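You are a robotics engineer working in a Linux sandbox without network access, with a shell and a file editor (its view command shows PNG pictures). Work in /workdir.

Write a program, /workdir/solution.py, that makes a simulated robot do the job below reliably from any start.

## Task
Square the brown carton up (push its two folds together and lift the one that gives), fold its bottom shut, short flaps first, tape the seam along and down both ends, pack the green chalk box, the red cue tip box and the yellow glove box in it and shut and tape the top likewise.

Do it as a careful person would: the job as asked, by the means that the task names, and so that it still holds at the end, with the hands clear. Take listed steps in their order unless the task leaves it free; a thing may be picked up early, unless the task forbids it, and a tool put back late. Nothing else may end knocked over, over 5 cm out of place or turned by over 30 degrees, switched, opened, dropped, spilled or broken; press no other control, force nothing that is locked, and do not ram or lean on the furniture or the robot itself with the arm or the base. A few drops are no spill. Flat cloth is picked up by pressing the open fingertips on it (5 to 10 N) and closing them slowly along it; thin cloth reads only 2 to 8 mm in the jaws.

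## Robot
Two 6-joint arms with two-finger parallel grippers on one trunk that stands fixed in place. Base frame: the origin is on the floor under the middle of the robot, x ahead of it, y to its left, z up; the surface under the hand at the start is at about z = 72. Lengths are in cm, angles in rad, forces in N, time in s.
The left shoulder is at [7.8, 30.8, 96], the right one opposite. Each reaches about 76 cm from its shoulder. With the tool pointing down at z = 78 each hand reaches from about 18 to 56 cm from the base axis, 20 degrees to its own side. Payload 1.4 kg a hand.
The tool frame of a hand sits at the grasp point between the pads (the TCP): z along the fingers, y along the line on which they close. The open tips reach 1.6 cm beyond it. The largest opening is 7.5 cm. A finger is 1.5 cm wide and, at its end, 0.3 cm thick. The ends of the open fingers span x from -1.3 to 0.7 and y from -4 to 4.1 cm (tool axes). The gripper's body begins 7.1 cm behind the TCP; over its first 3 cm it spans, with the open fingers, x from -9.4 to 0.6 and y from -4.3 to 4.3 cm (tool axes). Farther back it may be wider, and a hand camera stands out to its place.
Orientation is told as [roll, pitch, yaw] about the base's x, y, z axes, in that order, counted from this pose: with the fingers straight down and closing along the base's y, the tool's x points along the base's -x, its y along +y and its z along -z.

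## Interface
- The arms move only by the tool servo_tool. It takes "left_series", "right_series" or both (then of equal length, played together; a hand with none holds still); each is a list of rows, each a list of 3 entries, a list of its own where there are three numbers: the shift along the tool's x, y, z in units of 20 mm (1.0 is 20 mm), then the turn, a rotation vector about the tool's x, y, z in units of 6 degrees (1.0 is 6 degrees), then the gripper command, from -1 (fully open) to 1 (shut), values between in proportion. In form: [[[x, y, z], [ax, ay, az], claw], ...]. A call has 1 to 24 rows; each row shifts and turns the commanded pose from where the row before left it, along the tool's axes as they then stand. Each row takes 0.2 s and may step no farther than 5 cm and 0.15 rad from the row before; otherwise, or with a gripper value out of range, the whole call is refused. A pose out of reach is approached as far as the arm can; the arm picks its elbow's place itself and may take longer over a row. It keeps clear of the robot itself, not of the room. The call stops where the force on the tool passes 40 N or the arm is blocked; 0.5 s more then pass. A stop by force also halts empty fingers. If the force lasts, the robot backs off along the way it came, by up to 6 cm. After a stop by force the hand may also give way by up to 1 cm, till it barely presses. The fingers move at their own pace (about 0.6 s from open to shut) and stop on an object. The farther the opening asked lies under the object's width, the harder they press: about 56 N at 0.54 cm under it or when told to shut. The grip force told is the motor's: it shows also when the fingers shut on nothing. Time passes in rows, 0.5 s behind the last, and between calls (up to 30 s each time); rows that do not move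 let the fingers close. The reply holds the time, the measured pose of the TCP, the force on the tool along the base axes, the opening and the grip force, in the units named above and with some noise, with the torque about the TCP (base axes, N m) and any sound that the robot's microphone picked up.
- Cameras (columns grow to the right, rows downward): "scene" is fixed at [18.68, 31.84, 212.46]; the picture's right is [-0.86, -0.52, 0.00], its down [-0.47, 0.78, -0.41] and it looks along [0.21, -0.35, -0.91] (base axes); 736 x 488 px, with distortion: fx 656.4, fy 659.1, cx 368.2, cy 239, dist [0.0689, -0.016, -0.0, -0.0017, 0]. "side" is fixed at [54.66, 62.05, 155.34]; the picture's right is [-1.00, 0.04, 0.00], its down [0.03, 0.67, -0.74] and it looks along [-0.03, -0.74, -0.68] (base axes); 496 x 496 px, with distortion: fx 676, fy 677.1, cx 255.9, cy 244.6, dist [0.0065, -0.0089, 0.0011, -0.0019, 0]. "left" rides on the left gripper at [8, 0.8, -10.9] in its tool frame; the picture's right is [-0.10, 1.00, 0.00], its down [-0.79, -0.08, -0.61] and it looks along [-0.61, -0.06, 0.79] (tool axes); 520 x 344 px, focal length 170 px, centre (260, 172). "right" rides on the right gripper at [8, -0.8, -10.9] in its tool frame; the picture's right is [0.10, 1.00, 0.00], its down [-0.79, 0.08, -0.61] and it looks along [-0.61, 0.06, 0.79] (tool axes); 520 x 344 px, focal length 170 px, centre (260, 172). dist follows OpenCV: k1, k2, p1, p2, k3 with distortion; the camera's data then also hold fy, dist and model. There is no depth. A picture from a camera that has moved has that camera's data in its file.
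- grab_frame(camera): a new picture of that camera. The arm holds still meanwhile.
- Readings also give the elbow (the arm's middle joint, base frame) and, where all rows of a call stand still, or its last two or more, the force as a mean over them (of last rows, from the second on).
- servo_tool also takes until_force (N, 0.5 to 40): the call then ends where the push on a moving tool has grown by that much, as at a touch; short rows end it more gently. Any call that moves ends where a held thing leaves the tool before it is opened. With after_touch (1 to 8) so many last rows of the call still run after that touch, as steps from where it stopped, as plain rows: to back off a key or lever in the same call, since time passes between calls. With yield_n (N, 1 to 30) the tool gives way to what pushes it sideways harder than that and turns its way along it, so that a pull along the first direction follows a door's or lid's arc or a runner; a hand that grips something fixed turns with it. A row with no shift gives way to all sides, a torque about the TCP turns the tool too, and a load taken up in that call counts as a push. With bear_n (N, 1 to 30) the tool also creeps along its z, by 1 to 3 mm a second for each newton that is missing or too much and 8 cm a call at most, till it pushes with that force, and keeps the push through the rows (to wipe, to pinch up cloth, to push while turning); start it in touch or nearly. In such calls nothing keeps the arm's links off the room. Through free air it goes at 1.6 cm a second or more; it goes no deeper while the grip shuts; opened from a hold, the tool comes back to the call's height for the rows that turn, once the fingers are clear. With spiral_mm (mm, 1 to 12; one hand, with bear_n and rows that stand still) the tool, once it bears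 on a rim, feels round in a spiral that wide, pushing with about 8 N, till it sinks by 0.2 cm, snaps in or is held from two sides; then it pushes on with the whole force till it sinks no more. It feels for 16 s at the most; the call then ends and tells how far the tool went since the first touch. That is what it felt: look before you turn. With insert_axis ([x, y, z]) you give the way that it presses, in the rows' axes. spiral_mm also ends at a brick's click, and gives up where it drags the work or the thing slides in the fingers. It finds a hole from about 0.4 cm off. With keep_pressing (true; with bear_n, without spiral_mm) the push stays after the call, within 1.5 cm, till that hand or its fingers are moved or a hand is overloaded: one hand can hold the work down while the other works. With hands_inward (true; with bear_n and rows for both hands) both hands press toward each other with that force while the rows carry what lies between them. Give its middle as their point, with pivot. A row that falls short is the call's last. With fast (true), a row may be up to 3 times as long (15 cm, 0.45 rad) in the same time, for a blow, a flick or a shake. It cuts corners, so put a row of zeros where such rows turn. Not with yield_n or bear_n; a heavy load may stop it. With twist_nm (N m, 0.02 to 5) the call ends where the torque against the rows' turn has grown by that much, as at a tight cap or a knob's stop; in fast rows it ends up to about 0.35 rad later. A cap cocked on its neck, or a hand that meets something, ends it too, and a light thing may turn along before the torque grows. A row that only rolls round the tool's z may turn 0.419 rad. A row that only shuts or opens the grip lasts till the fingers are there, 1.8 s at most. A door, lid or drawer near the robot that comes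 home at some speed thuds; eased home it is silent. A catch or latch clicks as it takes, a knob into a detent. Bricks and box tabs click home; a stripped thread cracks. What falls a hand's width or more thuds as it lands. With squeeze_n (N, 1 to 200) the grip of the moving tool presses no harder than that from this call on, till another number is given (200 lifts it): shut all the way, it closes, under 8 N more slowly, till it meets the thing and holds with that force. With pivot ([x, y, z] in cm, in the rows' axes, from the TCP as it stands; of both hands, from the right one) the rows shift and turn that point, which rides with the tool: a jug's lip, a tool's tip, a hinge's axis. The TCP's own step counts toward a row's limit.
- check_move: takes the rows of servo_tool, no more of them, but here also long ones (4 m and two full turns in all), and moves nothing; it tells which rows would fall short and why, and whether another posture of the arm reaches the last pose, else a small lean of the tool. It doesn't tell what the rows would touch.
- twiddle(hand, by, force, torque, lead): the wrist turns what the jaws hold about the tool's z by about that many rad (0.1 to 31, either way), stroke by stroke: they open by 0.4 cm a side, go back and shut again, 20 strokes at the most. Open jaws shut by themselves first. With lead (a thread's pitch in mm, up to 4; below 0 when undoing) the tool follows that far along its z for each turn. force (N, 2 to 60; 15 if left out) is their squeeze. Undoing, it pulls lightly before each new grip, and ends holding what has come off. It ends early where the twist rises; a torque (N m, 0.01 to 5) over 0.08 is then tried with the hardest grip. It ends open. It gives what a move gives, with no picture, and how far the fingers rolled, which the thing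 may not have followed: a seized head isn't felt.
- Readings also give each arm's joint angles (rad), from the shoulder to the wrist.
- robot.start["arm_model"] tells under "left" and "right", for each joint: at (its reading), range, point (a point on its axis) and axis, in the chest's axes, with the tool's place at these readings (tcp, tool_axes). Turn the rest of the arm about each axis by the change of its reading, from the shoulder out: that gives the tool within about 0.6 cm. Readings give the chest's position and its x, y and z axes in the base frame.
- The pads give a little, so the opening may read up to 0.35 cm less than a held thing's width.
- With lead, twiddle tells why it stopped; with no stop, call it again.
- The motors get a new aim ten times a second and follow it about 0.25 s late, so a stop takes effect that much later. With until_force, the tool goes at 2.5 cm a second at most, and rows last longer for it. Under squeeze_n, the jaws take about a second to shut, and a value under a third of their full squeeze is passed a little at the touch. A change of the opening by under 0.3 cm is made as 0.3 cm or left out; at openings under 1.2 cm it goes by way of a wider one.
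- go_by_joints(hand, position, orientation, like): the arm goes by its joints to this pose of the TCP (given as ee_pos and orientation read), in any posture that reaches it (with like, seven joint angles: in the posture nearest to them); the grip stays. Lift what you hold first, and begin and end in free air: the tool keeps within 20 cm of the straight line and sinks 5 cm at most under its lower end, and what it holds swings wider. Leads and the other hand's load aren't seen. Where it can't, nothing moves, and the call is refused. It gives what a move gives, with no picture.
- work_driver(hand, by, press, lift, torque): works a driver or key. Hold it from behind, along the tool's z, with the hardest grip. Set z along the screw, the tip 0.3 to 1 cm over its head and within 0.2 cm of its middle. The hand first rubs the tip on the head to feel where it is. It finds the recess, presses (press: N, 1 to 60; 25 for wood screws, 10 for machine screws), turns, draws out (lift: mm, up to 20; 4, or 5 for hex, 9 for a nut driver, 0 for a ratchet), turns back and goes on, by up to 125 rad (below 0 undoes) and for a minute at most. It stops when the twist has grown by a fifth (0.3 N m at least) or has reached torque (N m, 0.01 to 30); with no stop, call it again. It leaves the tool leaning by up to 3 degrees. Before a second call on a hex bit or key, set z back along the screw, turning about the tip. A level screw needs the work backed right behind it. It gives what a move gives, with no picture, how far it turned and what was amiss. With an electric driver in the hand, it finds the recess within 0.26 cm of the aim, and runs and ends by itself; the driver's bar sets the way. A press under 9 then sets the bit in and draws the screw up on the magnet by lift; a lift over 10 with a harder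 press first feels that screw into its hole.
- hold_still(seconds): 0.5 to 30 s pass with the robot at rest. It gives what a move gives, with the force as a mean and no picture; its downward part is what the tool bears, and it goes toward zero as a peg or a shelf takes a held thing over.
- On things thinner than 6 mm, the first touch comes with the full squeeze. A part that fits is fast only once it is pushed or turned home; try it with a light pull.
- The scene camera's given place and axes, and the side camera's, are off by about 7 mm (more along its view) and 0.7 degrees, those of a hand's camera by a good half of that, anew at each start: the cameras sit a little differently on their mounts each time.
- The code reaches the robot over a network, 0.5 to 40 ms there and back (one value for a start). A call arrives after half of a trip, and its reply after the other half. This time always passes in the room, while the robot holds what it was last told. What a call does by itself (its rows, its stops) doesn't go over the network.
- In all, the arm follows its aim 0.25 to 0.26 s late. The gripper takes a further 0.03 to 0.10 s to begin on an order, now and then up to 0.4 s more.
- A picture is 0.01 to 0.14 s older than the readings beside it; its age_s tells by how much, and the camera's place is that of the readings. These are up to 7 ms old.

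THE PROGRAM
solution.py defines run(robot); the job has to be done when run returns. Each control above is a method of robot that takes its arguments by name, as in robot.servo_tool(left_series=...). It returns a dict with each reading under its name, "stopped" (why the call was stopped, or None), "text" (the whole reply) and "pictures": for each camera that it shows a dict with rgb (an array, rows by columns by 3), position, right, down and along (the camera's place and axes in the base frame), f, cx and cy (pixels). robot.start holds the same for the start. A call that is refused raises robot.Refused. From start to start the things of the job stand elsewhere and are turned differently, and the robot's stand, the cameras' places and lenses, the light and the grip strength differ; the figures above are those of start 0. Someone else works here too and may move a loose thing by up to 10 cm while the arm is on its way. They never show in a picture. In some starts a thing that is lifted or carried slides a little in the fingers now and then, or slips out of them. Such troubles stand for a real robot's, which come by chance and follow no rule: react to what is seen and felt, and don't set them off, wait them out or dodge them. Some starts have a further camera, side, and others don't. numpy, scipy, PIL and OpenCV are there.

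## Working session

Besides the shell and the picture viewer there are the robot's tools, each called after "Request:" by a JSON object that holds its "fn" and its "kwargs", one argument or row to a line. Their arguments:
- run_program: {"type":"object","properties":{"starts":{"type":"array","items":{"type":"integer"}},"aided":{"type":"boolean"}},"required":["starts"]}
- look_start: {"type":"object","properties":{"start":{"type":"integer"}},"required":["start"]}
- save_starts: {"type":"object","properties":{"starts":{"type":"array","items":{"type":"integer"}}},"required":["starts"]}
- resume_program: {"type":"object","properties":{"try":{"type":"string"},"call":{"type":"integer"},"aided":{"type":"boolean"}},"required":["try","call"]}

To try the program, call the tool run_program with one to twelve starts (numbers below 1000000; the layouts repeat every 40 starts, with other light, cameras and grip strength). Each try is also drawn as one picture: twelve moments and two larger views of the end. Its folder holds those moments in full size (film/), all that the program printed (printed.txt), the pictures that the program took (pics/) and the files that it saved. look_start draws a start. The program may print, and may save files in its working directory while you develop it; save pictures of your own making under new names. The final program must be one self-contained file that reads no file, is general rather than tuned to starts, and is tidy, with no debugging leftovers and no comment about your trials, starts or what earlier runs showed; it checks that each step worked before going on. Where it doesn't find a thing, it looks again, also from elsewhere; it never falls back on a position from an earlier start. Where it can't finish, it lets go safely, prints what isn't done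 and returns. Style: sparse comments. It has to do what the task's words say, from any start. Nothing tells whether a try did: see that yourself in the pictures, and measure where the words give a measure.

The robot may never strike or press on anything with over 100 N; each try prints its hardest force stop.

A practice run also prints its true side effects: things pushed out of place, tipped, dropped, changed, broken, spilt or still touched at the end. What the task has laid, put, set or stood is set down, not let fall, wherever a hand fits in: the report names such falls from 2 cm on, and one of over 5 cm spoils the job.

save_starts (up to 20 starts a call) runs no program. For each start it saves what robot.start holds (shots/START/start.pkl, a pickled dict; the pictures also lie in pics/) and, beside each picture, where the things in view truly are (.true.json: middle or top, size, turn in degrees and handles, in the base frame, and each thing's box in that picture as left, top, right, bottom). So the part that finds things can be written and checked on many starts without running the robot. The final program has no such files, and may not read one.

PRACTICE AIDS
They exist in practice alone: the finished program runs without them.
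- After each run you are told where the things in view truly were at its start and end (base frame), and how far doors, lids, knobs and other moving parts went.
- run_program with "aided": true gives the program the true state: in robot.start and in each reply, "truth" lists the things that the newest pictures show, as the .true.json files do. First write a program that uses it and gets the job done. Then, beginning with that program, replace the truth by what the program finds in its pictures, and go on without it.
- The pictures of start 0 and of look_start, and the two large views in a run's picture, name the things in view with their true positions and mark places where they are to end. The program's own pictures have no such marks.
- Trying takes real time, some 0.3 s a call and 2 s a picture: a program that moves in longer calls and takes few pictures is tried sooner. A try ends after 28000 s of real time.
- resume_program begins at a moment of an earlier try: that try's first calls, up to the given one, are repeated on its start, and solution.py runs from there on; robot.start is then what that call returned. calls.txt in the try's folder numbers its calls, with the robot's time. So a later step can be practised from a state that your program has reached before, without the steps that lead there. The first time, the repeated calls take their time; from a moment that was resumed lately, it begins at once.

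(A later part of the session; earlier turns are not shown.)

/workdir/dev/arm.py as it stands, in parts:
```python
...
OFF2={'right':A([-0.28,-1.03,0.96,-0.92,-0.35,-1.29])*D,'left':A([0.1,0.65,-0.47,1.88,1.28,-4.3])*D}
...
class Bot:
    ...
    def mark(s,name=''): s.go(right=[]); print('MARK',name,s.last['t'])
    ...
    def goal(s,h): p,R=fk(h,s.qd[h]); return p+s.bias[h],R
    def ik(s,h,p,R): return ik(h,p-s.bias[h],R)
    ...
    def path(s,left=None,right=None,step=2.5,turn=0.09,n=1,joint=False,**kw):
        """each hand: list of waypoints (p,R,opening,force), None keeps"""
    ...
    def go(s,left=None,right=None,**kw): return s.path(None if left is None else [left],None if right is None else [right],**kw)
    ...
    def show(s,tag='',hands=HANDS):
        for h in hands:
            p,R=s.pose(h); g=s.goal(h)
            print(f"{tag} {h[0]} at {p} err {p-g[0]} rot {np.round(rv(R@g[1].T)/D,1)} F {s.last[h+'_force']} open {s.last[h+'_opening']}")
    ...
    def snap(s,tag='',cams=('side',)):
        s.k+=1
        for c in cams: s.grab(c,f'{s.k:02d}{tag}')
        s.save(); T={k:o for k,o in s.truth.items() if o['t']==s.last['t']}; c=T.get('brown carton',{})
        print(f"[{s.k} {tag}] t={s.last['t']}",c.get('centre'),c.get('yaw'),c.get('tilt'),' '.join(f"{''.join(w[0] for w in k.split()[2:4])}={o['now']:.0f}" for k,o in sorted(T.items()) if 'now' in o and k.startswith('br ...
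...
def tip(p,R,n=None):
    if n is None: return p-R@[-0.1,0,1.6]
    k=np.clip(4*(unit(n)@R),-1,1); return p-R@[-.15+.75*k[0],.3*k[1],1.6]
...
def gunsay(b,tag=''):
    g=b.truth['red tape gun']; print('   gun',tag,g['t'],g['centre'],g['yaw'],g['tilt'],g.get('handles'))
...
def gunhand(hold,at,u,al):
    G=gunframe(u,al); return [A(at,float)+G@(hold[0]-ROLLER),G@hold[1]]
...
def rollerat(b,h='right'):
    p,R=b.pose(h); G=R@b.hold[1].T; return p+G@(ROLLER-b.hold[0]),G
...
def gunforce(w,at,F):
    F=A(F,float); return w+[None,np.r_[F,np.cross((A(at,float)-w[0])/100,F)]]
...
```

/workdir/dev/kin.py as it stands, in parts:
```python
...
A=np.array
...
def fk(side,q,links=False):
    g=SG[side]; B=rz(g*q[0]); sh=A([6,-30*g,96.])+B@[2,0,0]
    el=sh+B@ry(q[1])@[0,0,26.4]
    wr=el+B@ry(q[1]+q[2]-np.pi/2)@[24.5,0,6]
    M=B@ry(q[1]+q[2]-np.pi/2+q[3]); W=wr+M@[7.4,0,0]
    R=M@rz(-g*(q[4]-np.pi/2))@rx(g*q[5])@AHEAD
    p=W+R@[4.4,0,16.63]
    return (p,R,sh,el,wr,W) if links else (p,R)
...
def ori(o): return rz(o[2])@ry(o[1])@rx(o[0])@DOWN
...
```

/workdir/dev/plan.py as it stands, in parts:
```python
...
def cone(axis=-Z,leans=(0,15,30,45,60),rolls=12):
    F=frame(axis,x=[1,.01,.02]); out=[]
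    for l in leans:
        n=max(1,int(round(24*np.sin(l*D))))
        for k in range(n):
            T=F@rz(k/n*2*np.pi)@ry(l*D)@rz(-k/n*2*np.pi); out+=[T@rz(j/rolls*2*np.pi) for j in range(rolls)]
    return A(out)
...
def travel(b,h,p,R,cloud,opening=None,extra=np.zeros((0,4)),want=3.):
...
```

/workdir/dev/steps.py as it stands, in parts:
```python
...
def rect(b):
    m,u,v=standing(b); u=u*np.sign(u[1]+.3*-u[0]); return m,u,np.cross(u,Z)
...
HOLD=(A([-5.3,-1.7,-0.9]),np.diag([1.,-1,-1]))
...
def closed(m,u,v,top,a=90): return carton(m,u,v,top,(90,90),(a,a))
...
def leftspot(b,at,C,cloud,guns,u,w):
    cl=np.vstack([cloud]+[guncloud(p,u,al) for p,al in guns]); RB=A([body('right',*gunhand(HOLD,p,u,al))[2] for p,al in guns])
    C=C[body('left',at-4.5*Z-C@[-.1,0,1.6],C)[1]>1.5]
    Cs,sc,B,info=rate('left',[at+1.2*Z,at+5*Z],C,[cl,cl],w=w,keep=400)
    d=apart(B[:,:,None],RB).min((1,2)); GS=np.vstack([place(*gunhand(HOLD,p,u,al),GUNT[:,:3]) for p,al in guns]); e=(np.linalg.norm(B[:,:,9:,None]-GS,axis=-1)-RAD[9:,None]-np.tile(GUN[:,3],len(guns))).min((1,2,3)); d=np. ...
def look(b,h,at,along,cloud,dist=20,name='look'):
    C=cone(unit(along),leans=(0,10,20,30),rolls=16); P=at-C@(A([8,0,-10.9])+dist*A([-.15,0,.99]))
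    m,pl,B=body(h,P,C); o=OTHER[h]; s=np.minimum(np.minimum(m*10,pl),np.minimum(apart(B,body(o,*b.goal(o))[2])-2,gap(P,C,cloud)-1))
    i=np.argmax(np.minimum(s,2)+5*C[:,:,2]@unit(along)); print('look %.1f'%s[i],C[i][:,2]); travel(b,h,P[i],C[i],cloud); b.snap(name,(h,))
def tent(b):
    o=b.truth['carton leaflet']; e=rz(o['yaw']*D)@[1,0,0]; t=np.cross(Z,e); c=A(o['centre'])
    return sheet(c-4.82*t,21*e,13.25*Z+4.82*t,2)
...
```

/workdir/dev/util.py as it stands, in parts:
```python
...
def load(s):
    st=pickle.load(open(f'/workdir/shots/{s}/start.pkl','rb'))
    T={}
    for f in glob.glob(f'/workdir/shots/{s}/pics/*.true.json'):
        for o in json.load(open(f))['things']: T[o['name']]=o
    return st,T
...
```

```bash
cd /workdir; ls runs/066_start2 runs/065_start2 | head -60; cat > /tmp/a.py <<'E'
import pickle,glob,sys
sys.path.insert(0,'/workdir/dev')
from arm import *
for f in sorted(glob.glob('runs/058_start2/*.pkl'))[:4]+sorted(glob.glob('runs/066_start2/*.pkl')):
    d=pickle.load(open(f,'rb')); r=d['read']; q=ik('left',A(r['left_ee_pos']),ori(r['left_orientation']))[0]+OFF2['left']; p,R=fk('left',q)
    print(f[5:],r['t'],'L',p,R[:,2],R[:,1],r['left_force'],r['left_opening'],'R',r['right_force'])
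E
python3 /tmp/a.py; cat runs/065_start2/printed.txt | cut -c1-170 | tail -32
```

```text
runs/065_start2:
100set_side.pkl
10110 s=0.1 e=[-0.2  0.4 -0.8] F=[14.0, -0.1, 1.2]_side.pkl
10220 s=0.1 e=[-0.1  0.7 -0.6] F=[15.2, 2.9, 5.2]_side.pkl
10330 s=0.1 e=[-0.   1.2 -0.4] F=[5.6, 6.5, 5.9]_side.pkl
10460 s=0.1 e=[-0.2  1.7  0.3] F=[1.1, 6.8, 7.7]_side.pkl
10590 s=0.1 e=[-0.1  1.6  0.5] F=[-1.0, 4.4, 8.6]_side.pkl
106rest_side.pkl
107set_side.pkl
10810 s=0.4 e=[-0.3  0.   0.1] F=[-8.6, -6.8, 0.0]_side.pkl
10920 s=0.5 e=[-0.2  0.1  0.2] F=[-8.2, -8.4, 3.1]_side.pkl
11030 s=0.5 e=[-0.1  0.1  0.2] F=[-8.4, -7.2, 4.7]_side.pkl
11160 s=0.1 e=[0.1 0.1 0.2] F=[-6.5, -5.6, 5.9]_side.pkl
11290 s=0.1 e=[ 0.  -0.3  0.2] F=[1.0, -1.2, 7.8]_side.pkl
113rest_side.pkl
114-5_side.pkl
115off_scene.pkl
115off_side.pkl
116end_left.pkl
116end_scene.pkl
116end_side.pkl
117look_left.pkl
99_side.pkl
calls.txt
film
film.png
pics
printed.txt
solution.py

runs/066_start2:
114_side.pkl
115wall_side.pkl
116-5_side.pkl
calls.txt
film
film.png
pics
printed.txt
solution.py
058_start2/52_side.pkl 279.7 L [32.71 -4.21 91.19] [ 0.69 -0.38 -0.62] [0.49 0.87 0.01] [0.3, 1.4, 15.1] 4.96 R [-8.0, -0.6, -5.3]
058_start2/53-1_side.pkl 286.8 L [32.75 -4.21 91.21] [ 0.69 -0.38 -0.62] [0.48 0.88 0.01] [-1.4, 0.4, 15.5] 4.96 R [6.0, -3.8, -9.9]
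058_start2/54press_side.pkl 291.5 L [32.76 -4.2  91.18] [ 0.69 -0.38 -0.62] [0.48 0.88 0.01] [-0.9, 0.2, 15.2] 4.96 R [4.8, 0.5, 5.9]
058_start2/55-5_scene.pkl 294.6 L [32.76 -4.17 91.19] [ 0.69 -0.38 -0.62] [0.48 0.88 0.01] [0.2, 1.1, 15.6] 4.96 R [6.4, -0.5, 3.6]
066_start2/114_side.pkl 831.2 L [36.07 -2.24 83.65] [ 0.64 -0.44 -0.63] [0.57 0.82 0.01] [1.2, 0.6, 14.8] 5.0 R [0.0, -0.1, -1.5]
066_start2/115wall_side.pkl 839.3 L [36.8  -2.47 83.92] [ 0.66 -0.44 -0.61] [0.56 0.83 0.  ] [-1.9, 2.1, 9.7] 5.0 R [3.3, -1.0, -9.2]
066_start2/116-5_side.pkl 848.6 L [36.52 -2.44 83.68] [ 0.66 -0.44 -0.61] [0.56 0.83 0.01] [0.1, 0.0, 11.6] 5.0 R [9.6, 0.0, -6.7]
[112 90 s=0.1 e=[ 0.  -0.3  0.2] F=[1.0, -1.2, 7.8]] t=783.7 [46.6, 0.1, 77.2] -34.0 90 bb=90 bt=90 bw=92 ft=51 lb=90 lt=94 lw=88 rb=90 rt=90 rw=88
[113 rest] t=794.5 [46.6, 0.1, 77.2] -34.0 90 bb=90 bt=52 bw=92 ft=51 lb=90 lt=94 lw=88 rb=90 rt=90 rw=88
MARK longs 795.3
travel right room 3.5 (ends 5.6 3.2)
spot 3.3 apart 8.1 [0.79 4.9  1.09] [ 0.64 -0.43 -0.64] [0.56 0.83 0.  ]
travel left room 2.4 (ends 3.5 2.1)
travel right room 0.7 (ends 13.5 0.4)
MARK ready 831.2
SOUND rip
    6N [-12.3   0.2  -5.2] pitch 85 F [-11.   4.  -7.]
SOUND snap, rip
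    -1 [-11.4  -0.1  -1.8] pitch 87 F [-5. -1. -9.]
SOUND rip
    0 [-11.5  -0.   -0.9] pitch 87 F [ -4.  -2. -10.]
    on [-11.6  -1.   -1.1] pitch 82 F [-9.  4. -7.]
SOUND rip
    -5 [-7.9 -2.5 -1.9] pitch 75 F [-11.   4.  -6.]
[114 -5] t=845.4 [43.8, 1.4, 77.2] -42.0 90 bb=90 bt=90 bw=92 ft=90 lb=90 lt=94 lw=88 rb=90 rt=90 rw=88
spot 3.8 apart 8.1 [ 0.45 22.68  1.27] [-0.19 -0.68 -0.71] [ 0.42  0.6  -0.69]
SOUND snap
    round [12.1  0.9  0.9] pitch 46 F [ 7.  1. -1.]
    down [12.1  3.   1. ] pitch 46 F [ 6. -4. 12.]
MARK down 871.5
    cut56 [11.4  2.7  0.5] pitch 53 F [7. 2. 1.]
    cut64 [11.   3.   0.5] pitch 61 F [8. 2. 0.]
    off [8.  0.5 9.3] pitch 70 F [ 0.  1. -9.]
[115 off] t=880.4 [41.8, 6.3, 77.2] -69.0 90 bb=90 bt=23 bw=92 ft=87 lb=90 lt=94 lw=88 rb=90 rt=90 rw=88
[116 end] t=884.1 [41.7, 6.3, 77.2] -69.0 90 bb=90 bt=23 bw=92 ft=53 lt=94 lw=88 rb=90 rt=90 rw=88
look 2.8 [ 0.59 -0.4  -0.71]
travel left room 3.4 (ends 7.9 4.1)
[117 look] t=890.5 [39.2, 6.5, 77.2] -64.0 90 bb=90 bt=23 bw=92 ft=72 lt=94 lw=88 rb=90 rt=90 rw=88
MARK  891.3
```

```bash
cd /workdir; cat > solution.py <<'E'
import sys,os,time
sys.path.insert(0,'/workdir/dev')
from steps import *
def run(robot):
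    b=Bot(robot); b.snap(); m,u,v=rect(b); top=10.3; L=tent(b)
    T=m+10.7*Z; cl=np.vstack([closed(m,u,v,top),L])
    def at(): r,G=rollerat(b); return A([(r-T)@k for k in (u,v,Z)])
    def gun(s,z,al,F=(0,0),step=.6,**kw):
        p=T+s*u+z*Z; b.go(right=gunforce(gunhand(HOLD,p,u,al),p,F[0]*u+F[1]*Z),step=step,**kw)
        r,G=rollerat(b); print('   ',(s,z,al,F),np.round(at(),1),'p %.0f'%(np.arctan2(-G[2,0],G[2,1])/D),'F',np.round([A(b.last['right_force'])@k for k in (u,v,Z)]))
    b.go(left=[None,None,None,-20*Z]); b.show(hands=['left'])
    gun(-14.5,-3.3,84); gun(-12.6,-3.3,84); gun(-12.6,-3.3,84,(4.5,0)); gun(-12.6,-2,84,(4.5,0)); gun(-12.6,-.8,84,(4.5,0)); sw=at()[0]; b.snap('wall')
    for z in (0,.4,.8,1.2,1.6,2.,2.4,2.8):
        gun(-12.6,z,84,(4.5,0))
        if at()[0]>sw+1.1: break
    s=round(float(at()[0]),1); z=round(float(at()[2]),1)
    gun(s+.5,z,82,(0,-4)); gun(s+.5,1.6,82,(0,-7))
    assert at()[2]>.5
    gun(-5,1.6,78,(1,-7)); b.snap('-5',('side',)); b.mark('-5')
    p=T+2*u+5.5*v
    R=leftspot(b,p,cone(leans=(25,35,45,55)),cl,[(T+k*u+1.2*Z,a) for k,a in ((-4,78),(0,70),(4,65),(8,58),(12,52))]+[(T+12.6*u-7*Z,al) for al in (65,50)],u,0)
    p0,R0=b.goal('left'); b.go(left=[p0+3*Z+v,None,None,0*Z])
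    b.go(left=[tip(p+2.5*Z,R,-Z),R,0]); b.go(left=[tip(p,R,-Z),None,None,-3*Z],step=.6); b.go(left=[None,None,None,-20*Z])
    gun(9,1.6,50,(1,-7))
    gun(11,1.6,46,(1,-5)); gun(12.4,1.6,46,(0,-3));  gun(13.2,1,46,(0,-1)); gun(13,-.4,46,(0,-1)); gun(12.6,-.6,46,(-4.5,0))
    gun(12.6,-3,46,(-4.5,-1)); b.mark('down')
    for al in (52,58,64): gun(12.7,-3,al,(-4.5,-1))
    gun(16,-3,64); gun(16,5,60,step=1.5); gun(8,9,70,step=2); b.snap('off',('side','scene'))
    p,R0=b.goal('left'); b.go(left=[p+3*Z+v,None,None,0*Z]); b.go(left=[p+5*Z+8*v]); b.snap('end',('side','scene','left'))
    m,u,v=rect(b); T=m+10.7*Z
    look(b,'left',T+11.4*u-3*Z,-u-Z,cl,18)
    p=A([28,-42,75.2]); G=rz(-87*D); travel(b,'right',p+G@HOLD[0]+16*Z,G@HOLD[1],cl,extra=GUNT)
    b.go(right=[p+G@HOLD[0]+2*Z],step=2); b.go(right=[p+G@HOLD[0]-.3*Z],step=.5); b.load['right']=(0,0*Z); b.go(right=[]);  b.go(right=[None,None,5],n=4); b.go(right=[p+G@HOLD[0]+20*Z]); b.snap('gun',('right',)); gunsay(b)
    look(b,'right',T-11.4*u-5*Z,u+.6*v-Z,cl,14)
    b.mark()
E
python3 -O dev/fake.py 831.2 | tail -12
```

```text
    (12.6, -0.6, 46, (-4.5, 0)) [ 8.3 -0.2  2.7] p 39 F [0. 0. 0.]
    (12.6, -3, 46, (-4.5, -1)) [ 8.3 -0.7 -0.5] p 39 F [0. 0. 0.]
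MARK down 879.5
    (12.7, -3, 52, (-4.5, -1)) [ 9.  -0.5 -0.6] p 47 F [0. 0. 0.]
    (12.7, -3, 58, (-4.5, -1)) [ 8.8 -0.  -0.4] p 53 F [0. 0. 0.]
    (12.7, -3, 64, (-4.5, -1)) [8.6 0.6 0. ] p 59 F [0. 0. 0.]
    (16, -3, 64, (0, 0)) [16.7  3.2  0.5] p 66 F [0. 0. 0.]
    (16, 5, 60, (0, 0)) [15.8  2.8 10.5] p 60 F [0. 0. 0.]
    (8, 9, 70, (0, 0)) [ 7.5  3.2 15.1] p 68 F [0. 0. 0.]
look 2.8 [ 0.59 -0.4  -0.71]
travel left room 3.4 (ends 7.9 4.1)
travel right room 3.4 (ends 5.6 6.4)Traceback (most recent call last):
  File "/workdir/dev/fake.py", line 31, in <module>
    os.chdir('/tmp'); runpy.run_path('/workdir/solution.py')['run'](Fake()); print('dry run ok')
                      ~~~~~~~~~~~~~~~~~~~~~~~~~~~~~~~~~~~~~~~~~~~~~^^^^^^^^
  File "/workdir/solution.py", line 32, in run
    p=A([28,-42,75.2]); G=rz(-87*D); travel(b,'right',p+G@HOLD[0]+16*Z,G@HOLD[1],cl,extra=GUNT)
                                     ~~~~~~^^^^^^^^^^^^^^^^^^^^^^^^^^^^^^^^^^^^^^^^^^^^^^^^^^^^
  File "/workdir/dev/plan.py", line 105, in travel
    return b.path(**{h:[[fk(h,q)[0]+b.bias[h],fk(h,q)[1],opening,0*Z] for q in way[1:]]},joint=True,step=3.2)
           ~~~~~~^^^^^^^^^^^^^^^^^^^^^^^^^^^^^^^^^^^^^^^^^^^^^^^^^^^^^^^^^^^^^^^^^^^^^^^^^^^^^^^^^^^^^^^^^^^^
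  File "/workdir/dev/arm.py", line 80, in path
    return s.play(out,**kw)
           ~~~~~~^^^^^^^^^^
  File "/workdir/dev/arm.py", line 46, in play
    r=s.r.servo_tool(**{h+'_series':v for h,v in rows.items()},**kw); s.last.update(r); s.note(r)
  File "/workdir/dev/fake.py", line 20, in servo_tool
    if np.linalg.norm(d)*2>5 or np.linalg.norm(a)*6*D>.15: raise ValueError(('row too long',h,i,d,a))
                                                           ^^^^^^^^^^^^^^^^^^^^^^^^^^^^^^^^^^^^^^^^^^
ValueError: ('row too long', 'right', 1, [1.6290910239915406, -0.8854779253814745, -0.2297561234813298], [0.46724411068265975, 1.0902184578024, -0.8251308682919181])
```

```bash
cd /workdir; sed -i 's/for q in way\[1:\]\]},joint=True,step=3.2)/for q in way[1:]]},joint=True,step=3.2,turn=.075)/' dev/plan.py; python3 -O dev/fake.py 831.2 | tail -5
```

```text
   gun  831.2 [57.8, -16.4, 97.7] -37.0 90 [[55.8, -15.0, 106.8]]
look 2.2 [ 0.2   0.72 -0.67]
travel right room 2.3 (ends 9.2 2.0)
MARK  921.3
dry run ok
```

Request:
{"fn": "resume_program", "kwargs": {
  "try": "065_start2",
  "call": 508,
  "aided": true
}}

```text
start 2: the program crashed; ended at 832 s after 2 calls; force stops 0; side effects: parcel back top is still touched; parcel front top is still touched; parcel gun is still touched; parcel gun does not stay where it was left; picture: runs/068_start2/film.png
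truly, at the start (base frame, cm): brown carton middle [49.1, -1.1, 72.2], turned -135.0 degrees; green chalk box middle [50.1, 25.5, 73.4], turned 30.0 degrees; brown carton inside top [46.0, 2.1, 79.8], turned -135.0 degrees; red cue tip box middle [65.9, 17.1, 73.5], turned -142.0 degrees; yellow glove box middle [70.9, 5.9, 73.7], turned -83.0 degrees; brown carton back bottom flap middle [32.3, -5.4, 73.1], turned to 0.0 degrees (shut 90.0, open 0.0); brown carton left bottom flap middle [45.6, 7.4, 72.8], turned to 0.0 degrees (shut 90.0, open 0.0); brown carton right bottom flap middle [30.1, -8.1, 72.4], turned to -0.0 degrees (shut 90.0, open 0.0); brown carton front bottom flap middle [42.9, 5.2, 72.2], turned to 0.0 degrees (shut 90.0, open 0.0); brown carton back wall middle [38.5, -11.7, 73.1], turned to 178.0 degrees (shut 90.0, open 0.0); red tape gun middle [19.7, -24.6, 74.9], turned -45.0 degrees; brown carton left wall middle [51.6, 1.4, 72.8], turned to 2.0 degrees (shut 90.0, open 0.0); brown carton back top flap middle [44.8, -17.9, 73.1], turned to 0.0 degrees (shut 90.0, open 0.0); brown carton front top flap middle [55.4, -7.3, 72.2], turned to 0.0 degrees (shut 90.0, open 0.0); brown carton left top flap middle [57.6, -4.6, 72.8], turned to 0.0 degrees (shut 90.0, open 0.0)
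truly, at the end (base frame, cm): brown carton middle [46.6, 0.1, 77.2], turned -34.0 degrees; brown carton left top flap middle [36.5, -2.1, 81.6], turned to 94.5 degrees (shut 90.0, open 0.0); brown carton left wall middle [33.3, -0.1, 77.2], turned to 87.6 degrees (shut 90.0, open 0.0); brown carton front top flap middle [44.5, -3.1, 82.3], turned to 90.3 degrees (shut 90.0, open 0.0); red tape gun middle [57.8, -16.4, 97.6], turned -38.0 degrees; brown carton back top flap middle [40.6, -9.8, 82.3], turned to 90.3 degrees (shut 90.0, open 0.0); brown carton back wall middle [38.5, -12.9, 77.2], turned to 92.4 degrees (shut 90.0, open 0.0); brown carton right top flap middle [48.6, -10.7, 81.9], turned to 90.2 degrees (shut 90.0, open 0.0); brown carton right wall middle [51.8, -12.7, 77.2], turned to 87.6 degrees (shut 90.0, open 0.0); carton leaflet middle [67.8, -30.5, 85.3], turned -135.0 degrees
truly, parts that move: brown carton back bottom flap turns from 90 (shut) to 0 (open) degrees: 0 at the start, 0 to 0 on the way, 0 at the end; brown carton left bottom flap turns from 90 (shut) to 0 (open) degrees: 0 at the start, 0 to 0 on the way, 0 at the end; brown carton right bottom flap turns from 90 (shut) to 0 (open) degrees: -0 at the start, -0 to -0 on the way, -0 at the end; brown carton front bottom flap turns from 90 (shut) to 0 (open) degrees: 0 at the start, 0 to 0 on the way, 0 at the end; brown carton back wall turns from 90 (shut) to 0 (open) degrees: 178 at the start, 92.4 to 178 on the way, 92.4 at the end; brown carton left wall turns from 90 (shut) to 0 (open) degrees: 2 at the start, 2 to 87.6 on the way, 87.6 at the end; brown carton back top flap turns from 90 (shut) to 0 (open) degrees: 0 at the start, 0 to 90.3 on the way, 90.3 at the end;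 brown carton front top flap turns from 90 (shut) to 0 (open) degrees: 0 at the start, 0 to 90.3 on the way, 90.3 at the end
state /workdir/state/831.2_35.97_56.63_-14.13.pkl 0.0
[115 ] t=831.2 [46.6, 0.1, 77.2] -34.0 90 bb=90 bt=90 bw=92 ft=90 lb=90 lt=94 lw=88 rb=90 rt=90 rw=88
SHORT left  row 3 (row 3: the arm would meet the robot's body; short by 0.5 cm and 0.017 rad)
Traceback (most recent call last):
  File "solution.py", line 11, in run
    b.go(left=[None,None,None,-20*Z]); b.show(hands=['left'])
    ~~~~^^^^^^^^^^^^^^^^^^^^^^^^^^^^^
  File "/workdir/dev/arm.py", line 81, in go
    def go(s,left=None,right=None,**kw): return s.path(None if left is None else [left],None if right is None else [right],**kw)
                                                ~~~~~~^^^^^^^^^^^^^^^^^^^^^^^^^^^^^^^^^^^^^^^^^^^^^^^^^^^^^^^^^^^^^^^^^^^^^^^^^^
  File "/workdir/dev/arm.py", line 80, in path
    return s.play(out,**kw)
           ~~~~~~^^^^^^^^^^
  File "/workdir/dev/arm.py", line 50, in play
    if 'out of reach' in k: print('SHORT',k[:5],r[k]); s.save(); raise RuntimeError('short')
                                                                 ^^^^^^^^^^^^^^^^^^^^^^^^^^^
RuntimeError: short
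```

```bash
cd /workdir; sed -i 's/b.go(left=\[None,None,None,-20\*Z\]); b.show/b.go(left=[None,None,None,-16*Z]); b.show/' solution.py; python3 -O dev/fake.py 831.2 | grep '!!'
```

```text
   !! 831.6 {'left plate': -0.2}
   !! 854.0 {'left plate': 0.4}
```

Request:
{"fn": "resume_program", "kwargs": {
  "try": "065_start2",
  "call": 508,
  "aided": true
}}

```text
start 2: the program ran to its end; ended at 921 s after 59 calls; force stops 0; side effects: none; picture: runs/069_start2/film.png
truly, at the start (base frame, cm): brown carton middle [49.1, -1.1, 72.2], turned -135.0 degrees; green chalk box middle [50.1, 25.5, 73.4], turned 30.0 degrees; brown carton inside top [46.0, 2.1, 79.8], turned -135.0 degrees; red cue tip box middle [65.9, 17.1, 73.5], turned -142.0 degrees; yellow glove box middle [70.9, 5.9, 73.7], turned -83.0 degrees; brown carton back bottom flap middle [32.3, -5.4, 73.1], turned to 0.0 degrees (shut 90.0, open 0.0); brown carton left bottom flap middle [45.6, 7.4, 72.8], turned to 0.0 degrees (shut 90.0, open 0.0); brown carton right bottom flap middle [30.1, -8.1, 72.4], turned to -0.0 degrees (shut 90.0, open 0.0); brown carton front bottom flap middle [42.9, 5.2, 72.2], turned to 0.0 degrees (shut 90.0, open 0.0); brown carton back wall middle [38.5, -11.7, 73.1], turned to 178.0 degrees (shut 90.0, open 0.0); red tape gun middle [19.7, -24.6, 74.9], turned -45.0 degrees; brown carton left wall middle [51.6, 1.4, 72.8], turned to 2.0 degrees (shut 90.0, open 0.0); brown carton back top flap middle [44.8, -17.9, 73.1], turned to 0.0 degrees (shut 90.0, open 0.0); brown carton front top flap middle [55.4, -7.3, 72.2], turned to 0.0 degrees (shut 90.0, open 0.0); brown carton left top flap middle [57.6, -4.6, 72.8], turned to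 0.0 degrees (shut 90.0, open 0.0)
truly, at the end (base frame, cm): brown carton middle [46.7, 0.2, 77.2], turned -35.0 degrees; brown carton right wall middle [51.8, -12.7, 77.2], turned to 87.6 degrees (shut 90.0, open 0.0); brown carton right top flap middle [48.5, -10.6, 81.8], turned to 91.0 degrees (shut 90.0, open 0.0); brown carton left wall middle [33.4, 0.0, 77.2], turned to 87.6 degrees (shut 90.0, open 0.0); brown carton left top flap middle [36.6, -2.0, 81.6], turned to 94.5 degrees (shut 90.0, open 0.0); brown carton front top flap middle [44.5, -3.0, 82.3], turned to 90.4 degrees (shut 90.0, open 0.0); brown carton back top flap middle [40.6, -9.7, 82.3], turned to 90.3 degrees (shut 90.0, open 0.0); brown carton back wall middle [38.4, -12.8, 77.2], turned to 92.4 degrees (shut 90.0, open 0.0); carton leaflet middle [67.8, -30.5, 85.3], turned -135.0 degrees; red tape gun middle [28.3, -42.2, 74.9], turned -86.0 degrees
truly, parts that move: brown carton back bottom flap turns from 90 (shut) to 0 (open) degrees: 0 at the start, 0 to 0 on the way, 0 at the end; brown carton left bottom flap turns from 90 (shut) to 0 (open) degrees: 0 at the start, 0 to 0 on the way, 0 at the end; brown carton right bottom flap turns from 90 (shut) to 0 (open) degrees: -0 at the start, -0 to -0 on the way, -0 at the end; brown carton front bottom flap turns from 90 (shut) to 0 (open) degrees: 0 at the start, 0 to 0 on the way, 0 at the end; brown carton back wall turns from 90 (shut) to 0 (open) degrees: 178 at the start, 92.4 to 178 on the way, 92.4 at the end; brown carton left wall turns from 90 (shut) to 0 (open) degrees: 2 at the start, 2 to 87.6 on the way, 87.6 at the end; brown carton back top flap turns from 90 (shut) to 0 (open) degrees: 0 at the start, 0 to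 90.3 on the way, 90.3 at the end; brown carton front top flap turns from 90 (shut) to 0 (open) degrees: 0 at the start, 0 to 90.4 on the way, 90.4 at the end
0.2  -1.1] p 85 F [-5. -1. -9.]
[117 wall] t=839.1 [46.6, 0.1, 77.2] -34.0 90 bt=90 bw=92 ft=90 lt=94 lw=88 rt=90 rw=88
    (-12.6, 0, 84, (4.5, 0)) [-12.4   0.2  -0.4] p 85 F [ -5.   1. -10.]
    (-12.6, 0.4, 84, (4.5, 0)) [-12.4   0.2  -0.1] p 85 F [-5.  2. -8.]
    (-12.6, 0.8, 84, (4.5, 0)) [-12.3   0.2   0.6] p 85 F [-4.  1. -7.]
SOUND rip
    (-12.6, 1.2, 84, (4.5, 0)) [-11.8   0.4   1.4] p 86 F [-4. -0. -7.]
    (-12.6, 1.6, 84, (4.5, 0)) [-7.9  0.3  1.8] p 92 F [-0. -0. -6.]
SOUND rip
    (-7.4, 1.8, 82, (0, -4)) [-7.2  0.2  1.7] p 82 F [-6.  4. -0.]
    (-7.4, 1.6, 82, (0, -7)) [-7.2  0.2  1.6] p 82 F [-4.  2.  3.]
SOUND rip
    (-5, 1.6, 78, (1, -7)) [-5.   0.2  1.6] p 78 F [-5.  4.  1.]
[118 -5] t=848.4 [46.6, 0.1, 77.2] -34.0 90 bt=90 bw=92 ft=90 lt=94 lw=88 rt=91 rw=88
MARK -5 849.2
spot 3.8 apart 8.1 [ 0.45 22.68  1.27] [-0.19 -0.68 -0.71] [ 0.42  0.6  -0.69]
SOUND rip, rip
SOUND rip, rip
    (9, 1.6, 50, (1, -7)) [ 9.3 -0.1  1.4] p 51 F [-3. -3.  4.]
SOUND rip
    (11, 1.6, 46, (1, -5)) [12.6  0.   0.5] p 49 F [-0. -3. -1.]
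    (12.4, 1.6, 46, (0, -3)) [12.9 -0.8  0.3] p 48 F [-4. -6. -2.]
    (13.2, 1, 46, (0, -1)) [13.4 -0.4  0.6] p 47 F [-4. -5. -2.]
    (13, -0.4, 46, (0, -1)) [13.  -0.5 -0.8] p 46 F [ 0. -1.  1.]
    (12.6, -0.6, 46, (-4.5, 0)) [12.3 -0.2 -0.4] p 45 F [ 7.  0. -0.]
SOUND rip
    (12.6, -3, 46, (-4.5, -1)) [12.3 -0.3 -3. ] p 45 F [ 6. -0.  1.]
MARK down 876.7
SOUND snap
    (12.7, -3, 52, (-4.5, -1)) [12.4 -0.5 -3.2] p 51 F [ 7.  5. -8.]
    (12.7, -3, 58, (-4.5, -1)) [12.6 -0.3 -3.1] p 57 F [ 7.  4. -6.]
    (12.7, -3, 64, (-4.5, -1)) [12.8 -0.1 -3.1] p 64 F [ 7.  5. -6.]
    (16, -3, 64, (0, 0)) [16.3 -0.1 -2.8] p 65 F [-3. -6. -2.]
    (16, 5, 60, (0, 0)) [16.1  0.8  6. ] p 61 F [-1.  1. -9.]
    (8, 9, 70, (0, 0)) [7.9 0.4 9.3] p 70 F [ 1.  0. -9.]
[119 off] t=886.1 [46.6, 0.1, 77.2] -34.0 90 bt=90 bw=92 ft=90 lt=94 lw=88 rt=91 rw=88
[120 end] t=890.6 [46.7, 0.2, 77.2] -35.0 90 bt=90 bw=92 ft=90 lt=94 lw=88 rt=91 rw=88
look 2.7 [ 0.58 -0.41 -0.71]
travel left room 3.3 (ends 7.9 4.1)
[121 look] t=897.9 [46.7, 0.2, 77.2] -35.0 90 bt=90 bw=92 ft=90 lt=94 lw=88 rt=91 rw=88
travel right room 3.4 (ends 5.6 6.4)
[122 gun] t=913.4 [46.7, 0.2, 77.2] -35.0 90 bt=90 bw=92 ft=90 lt=94 lw=88 rt=91 rw=88
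   gun  913.4 [28.3, -42.2, 74.9] -86.0 0 [[25.9, -32.9, 74.9]]
look 2.1 [ 0.21  0.72 -0.66]
travel right room 2.5 (ends 9.2 2.2)
[123 look] t=919.9 [46.7, 0.2, 77.2] -35.0 90 bt=90 bw=92 ft=90 lt=94 lw=88 rt=91 rw=88
MARK  920.6
```

```bash
cd /workdir; head -14 runs/069_start2/printed.txt | cut -c1-150; ls runs/069_start2/pics; cat dev/mont.py dev/util.py; cd runs/069_start2; python3 ../../dev/mont.py 2 760 "pics/$(ls pics | grep png | tail -1)" "pics/$(ls pics | grep left.png | tail -1)" "pics/$(ls pics | grep side.png | tail -1)" "pics/$(ls pics | grep scene.png | tail -1)"
```

```text
state /workdir/state/831.2_35.97_56.63_-14.13.pkl 0.0
[116 ] t=831.2 [46.6, 0.1, 77.2] -34.0 90 bb=90 bt=90 bw=92 ft=90 lb=90 lt=94 lw=88 rb=90 rt=90 rw=88
 l at [35.97 -2.09 83.94] err [-0.08 -0.07 -0.25] rot [ 0.1 -0.5 -0.6] F [0.9, 0.2, 16.1] open 5.0
    (-14.5, -3.3, 84, (0, 0)) [-14.    0.3  -2.7] p 85 F [-0. -1. -0.]
    (-12.6, -3.3, 84, (0, 0)) [-13.    0.3  -3.3] p 84 F [-9.  4. -8.]
SOUND rip
    (-12.6, -3.3, 84, (4.5, 0)) [-12.5   0.3  -3.5] p 85 F [-10.   5.  -8.]
    (-12.6, -2, 84, (4.5, 0)) [-12.5   0.2  -2.3] p 85 F [-5. -0. -9.]
SOUND rip
    (-12.6, -0.8, 84, (4.5, 0)) [-12.5   0.2  -1.1] p 85 F [-5. -1. -9.]
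[117 wall] t=839.1 [46.6, 0.1, 77.2] -34.0 90 bt=90 bw=92 ft=90 lt=94 lw=88 rt=90 rw=88
    (-12.6, 0, 84, (4.5, 0)) [-12.4   0.2  -0.4] p 85 F [ -5.   1. -10.]
    (-12.6, 0.4, 84, (4.5, 0)) [-12.4   0.2  -0.1] p 85 F [-5.  2. -8.]
    (-12.6, 0.8, 84, (4.5, 0)) [-12.3   0.2   0.6] p 85 F [-4.  1. -7.]
573_side.json
573_side.png
580_side.json
580_side.png
589_side.json
589_side.png
611_side.json
611_side.png
612_scene.json
612_scene.png
615_side.json
615_side.png
616_scene.json
616_scene.png
617_left.json
617_left.png
620_left.json
620_left.png
628_right.json
628_right.png
631_right.json
631_right.png
#!/usr/bin/env python3
"""mont.py cols scale file[:x0,y0,x1,y1] ... -> v/a.jpg"""
import sys,pickle,os,numpy as np,cv2
os.system("rm -f /workdir/v/a.jpg")
cols=int(sys.argv[1]); wid=int(sys.argv[2]); ims=[]
for a in sys.argv[3:]:
    f,*c=a.split(":"); import glob; f=f if os.path.exists(f) else sorted(glob.glob(f))[0]
    im=pickle.load(open(f,'rb'))['pic']['rgb'][...,::-1] if f.endswith('pkl') else cv2.imread(f)
    if c: x0,y0,x1,y1=map(int,c[0].split(',')); im=im[y0:y1,x0:x1]
    k=wid/im.shape[1]; im=cv2.resize(np.ascontiguousarray(im),None,fx=k,fy=k,interpolation=cv2.INTER_CUBIC if k>1 else cv2.INTER_AREA)
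    g=float(os.environ.get('G',1)); im=(255*(im/255.)**g).astype(np.uint8)
    cv2.putText(im,os.path.basename(f)[:-4],(3,14),0,0.5,(255,255,0),1); ims.append(im)
rows=[]
for i in range(0,len(ims),cols):
    r=ims[i:i+cols]; H=max(m.shape[0] for m in r); W=np.zeros((H,wid*cols,3),np.uint8)
    for j,m in enumerate(r): W[:m.shape[0],j*wid:j*wid+m.shape[1]]=m[:,:wid]
    rows.append(W)
cv2.imwrite('/workdir/v/a.jpg',np.vstack(rows),[1,90])
import json,pickle,glob,numpy as np,cv2
def load(s):
    st=pickle.load(open(f'/workdir/shots/{s}/start.pkl','rb'))
    T={}
    for f in glob.glob(f'/workdir/shots/{s}/pics/*.true.json'):
        for o in json.load(open(f))['things']: T[o['name']]=o
    return st,T
def project(c,P):
    P=np.asarray(P,float)-np.asarray(c['position'])
    x,y,z=P@np.asarray(c['right']),P@np.asarray(c['down']),P@np.asarray(c['along'])
    z=np.where(z>0.1,z,np.nan)
    x=x/z;y=y/z
    if 'dist' in c:
        k1,k2,p1,p2,k3=c['dist'];r=x*x+y*y
        x,y=x*k+2*p1*x*y+p2*(r+2*x*x),y*k+p1*(r+2*y*y)+2*p2*x*y
    return np.stack([c['f']*x+c['cx'],c.get('fy',c['f'])*y+c['cy']],-1)
def topdown(c,z=72,x0=-10,x1=90,y0=-70,y1=45,s=4):
    X,Y=np.meshgrid(np.arange(x1,x0,-1/s),np.arange(y1,y0,-1/s),indexing='ij')
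    uv=np.nan_to_num(project(c,np.stack([X,Y,X*0+z],-1)),nan=-9).astype(np.float32)
    return cv2.remap(c['rgb'],uv[...,0],uv[...,1],cv2.INTER_LINEAR)
def flat(T):
    """front-wall centre, e, t of the flat carton from truth"""
    Z=np.array([0,0,1.])
    if 'brown carton' in T:
        y=np.radians(T['brown carton']['yaw']); e=np.array([np.cos(y),np.sin(y),0]); c=np.array(T['brown carton']['centre'])
    else:
        w=T['brown carton back wall']; e=np.array(w['pivot'])-w['centre']; e[2]=0; e/=np.linalg.norm(e); c=np.array(w['centre'])-15*e
    c=c.astype(float); c[2]=72
    return c,e,np.cross(Z,e)
```

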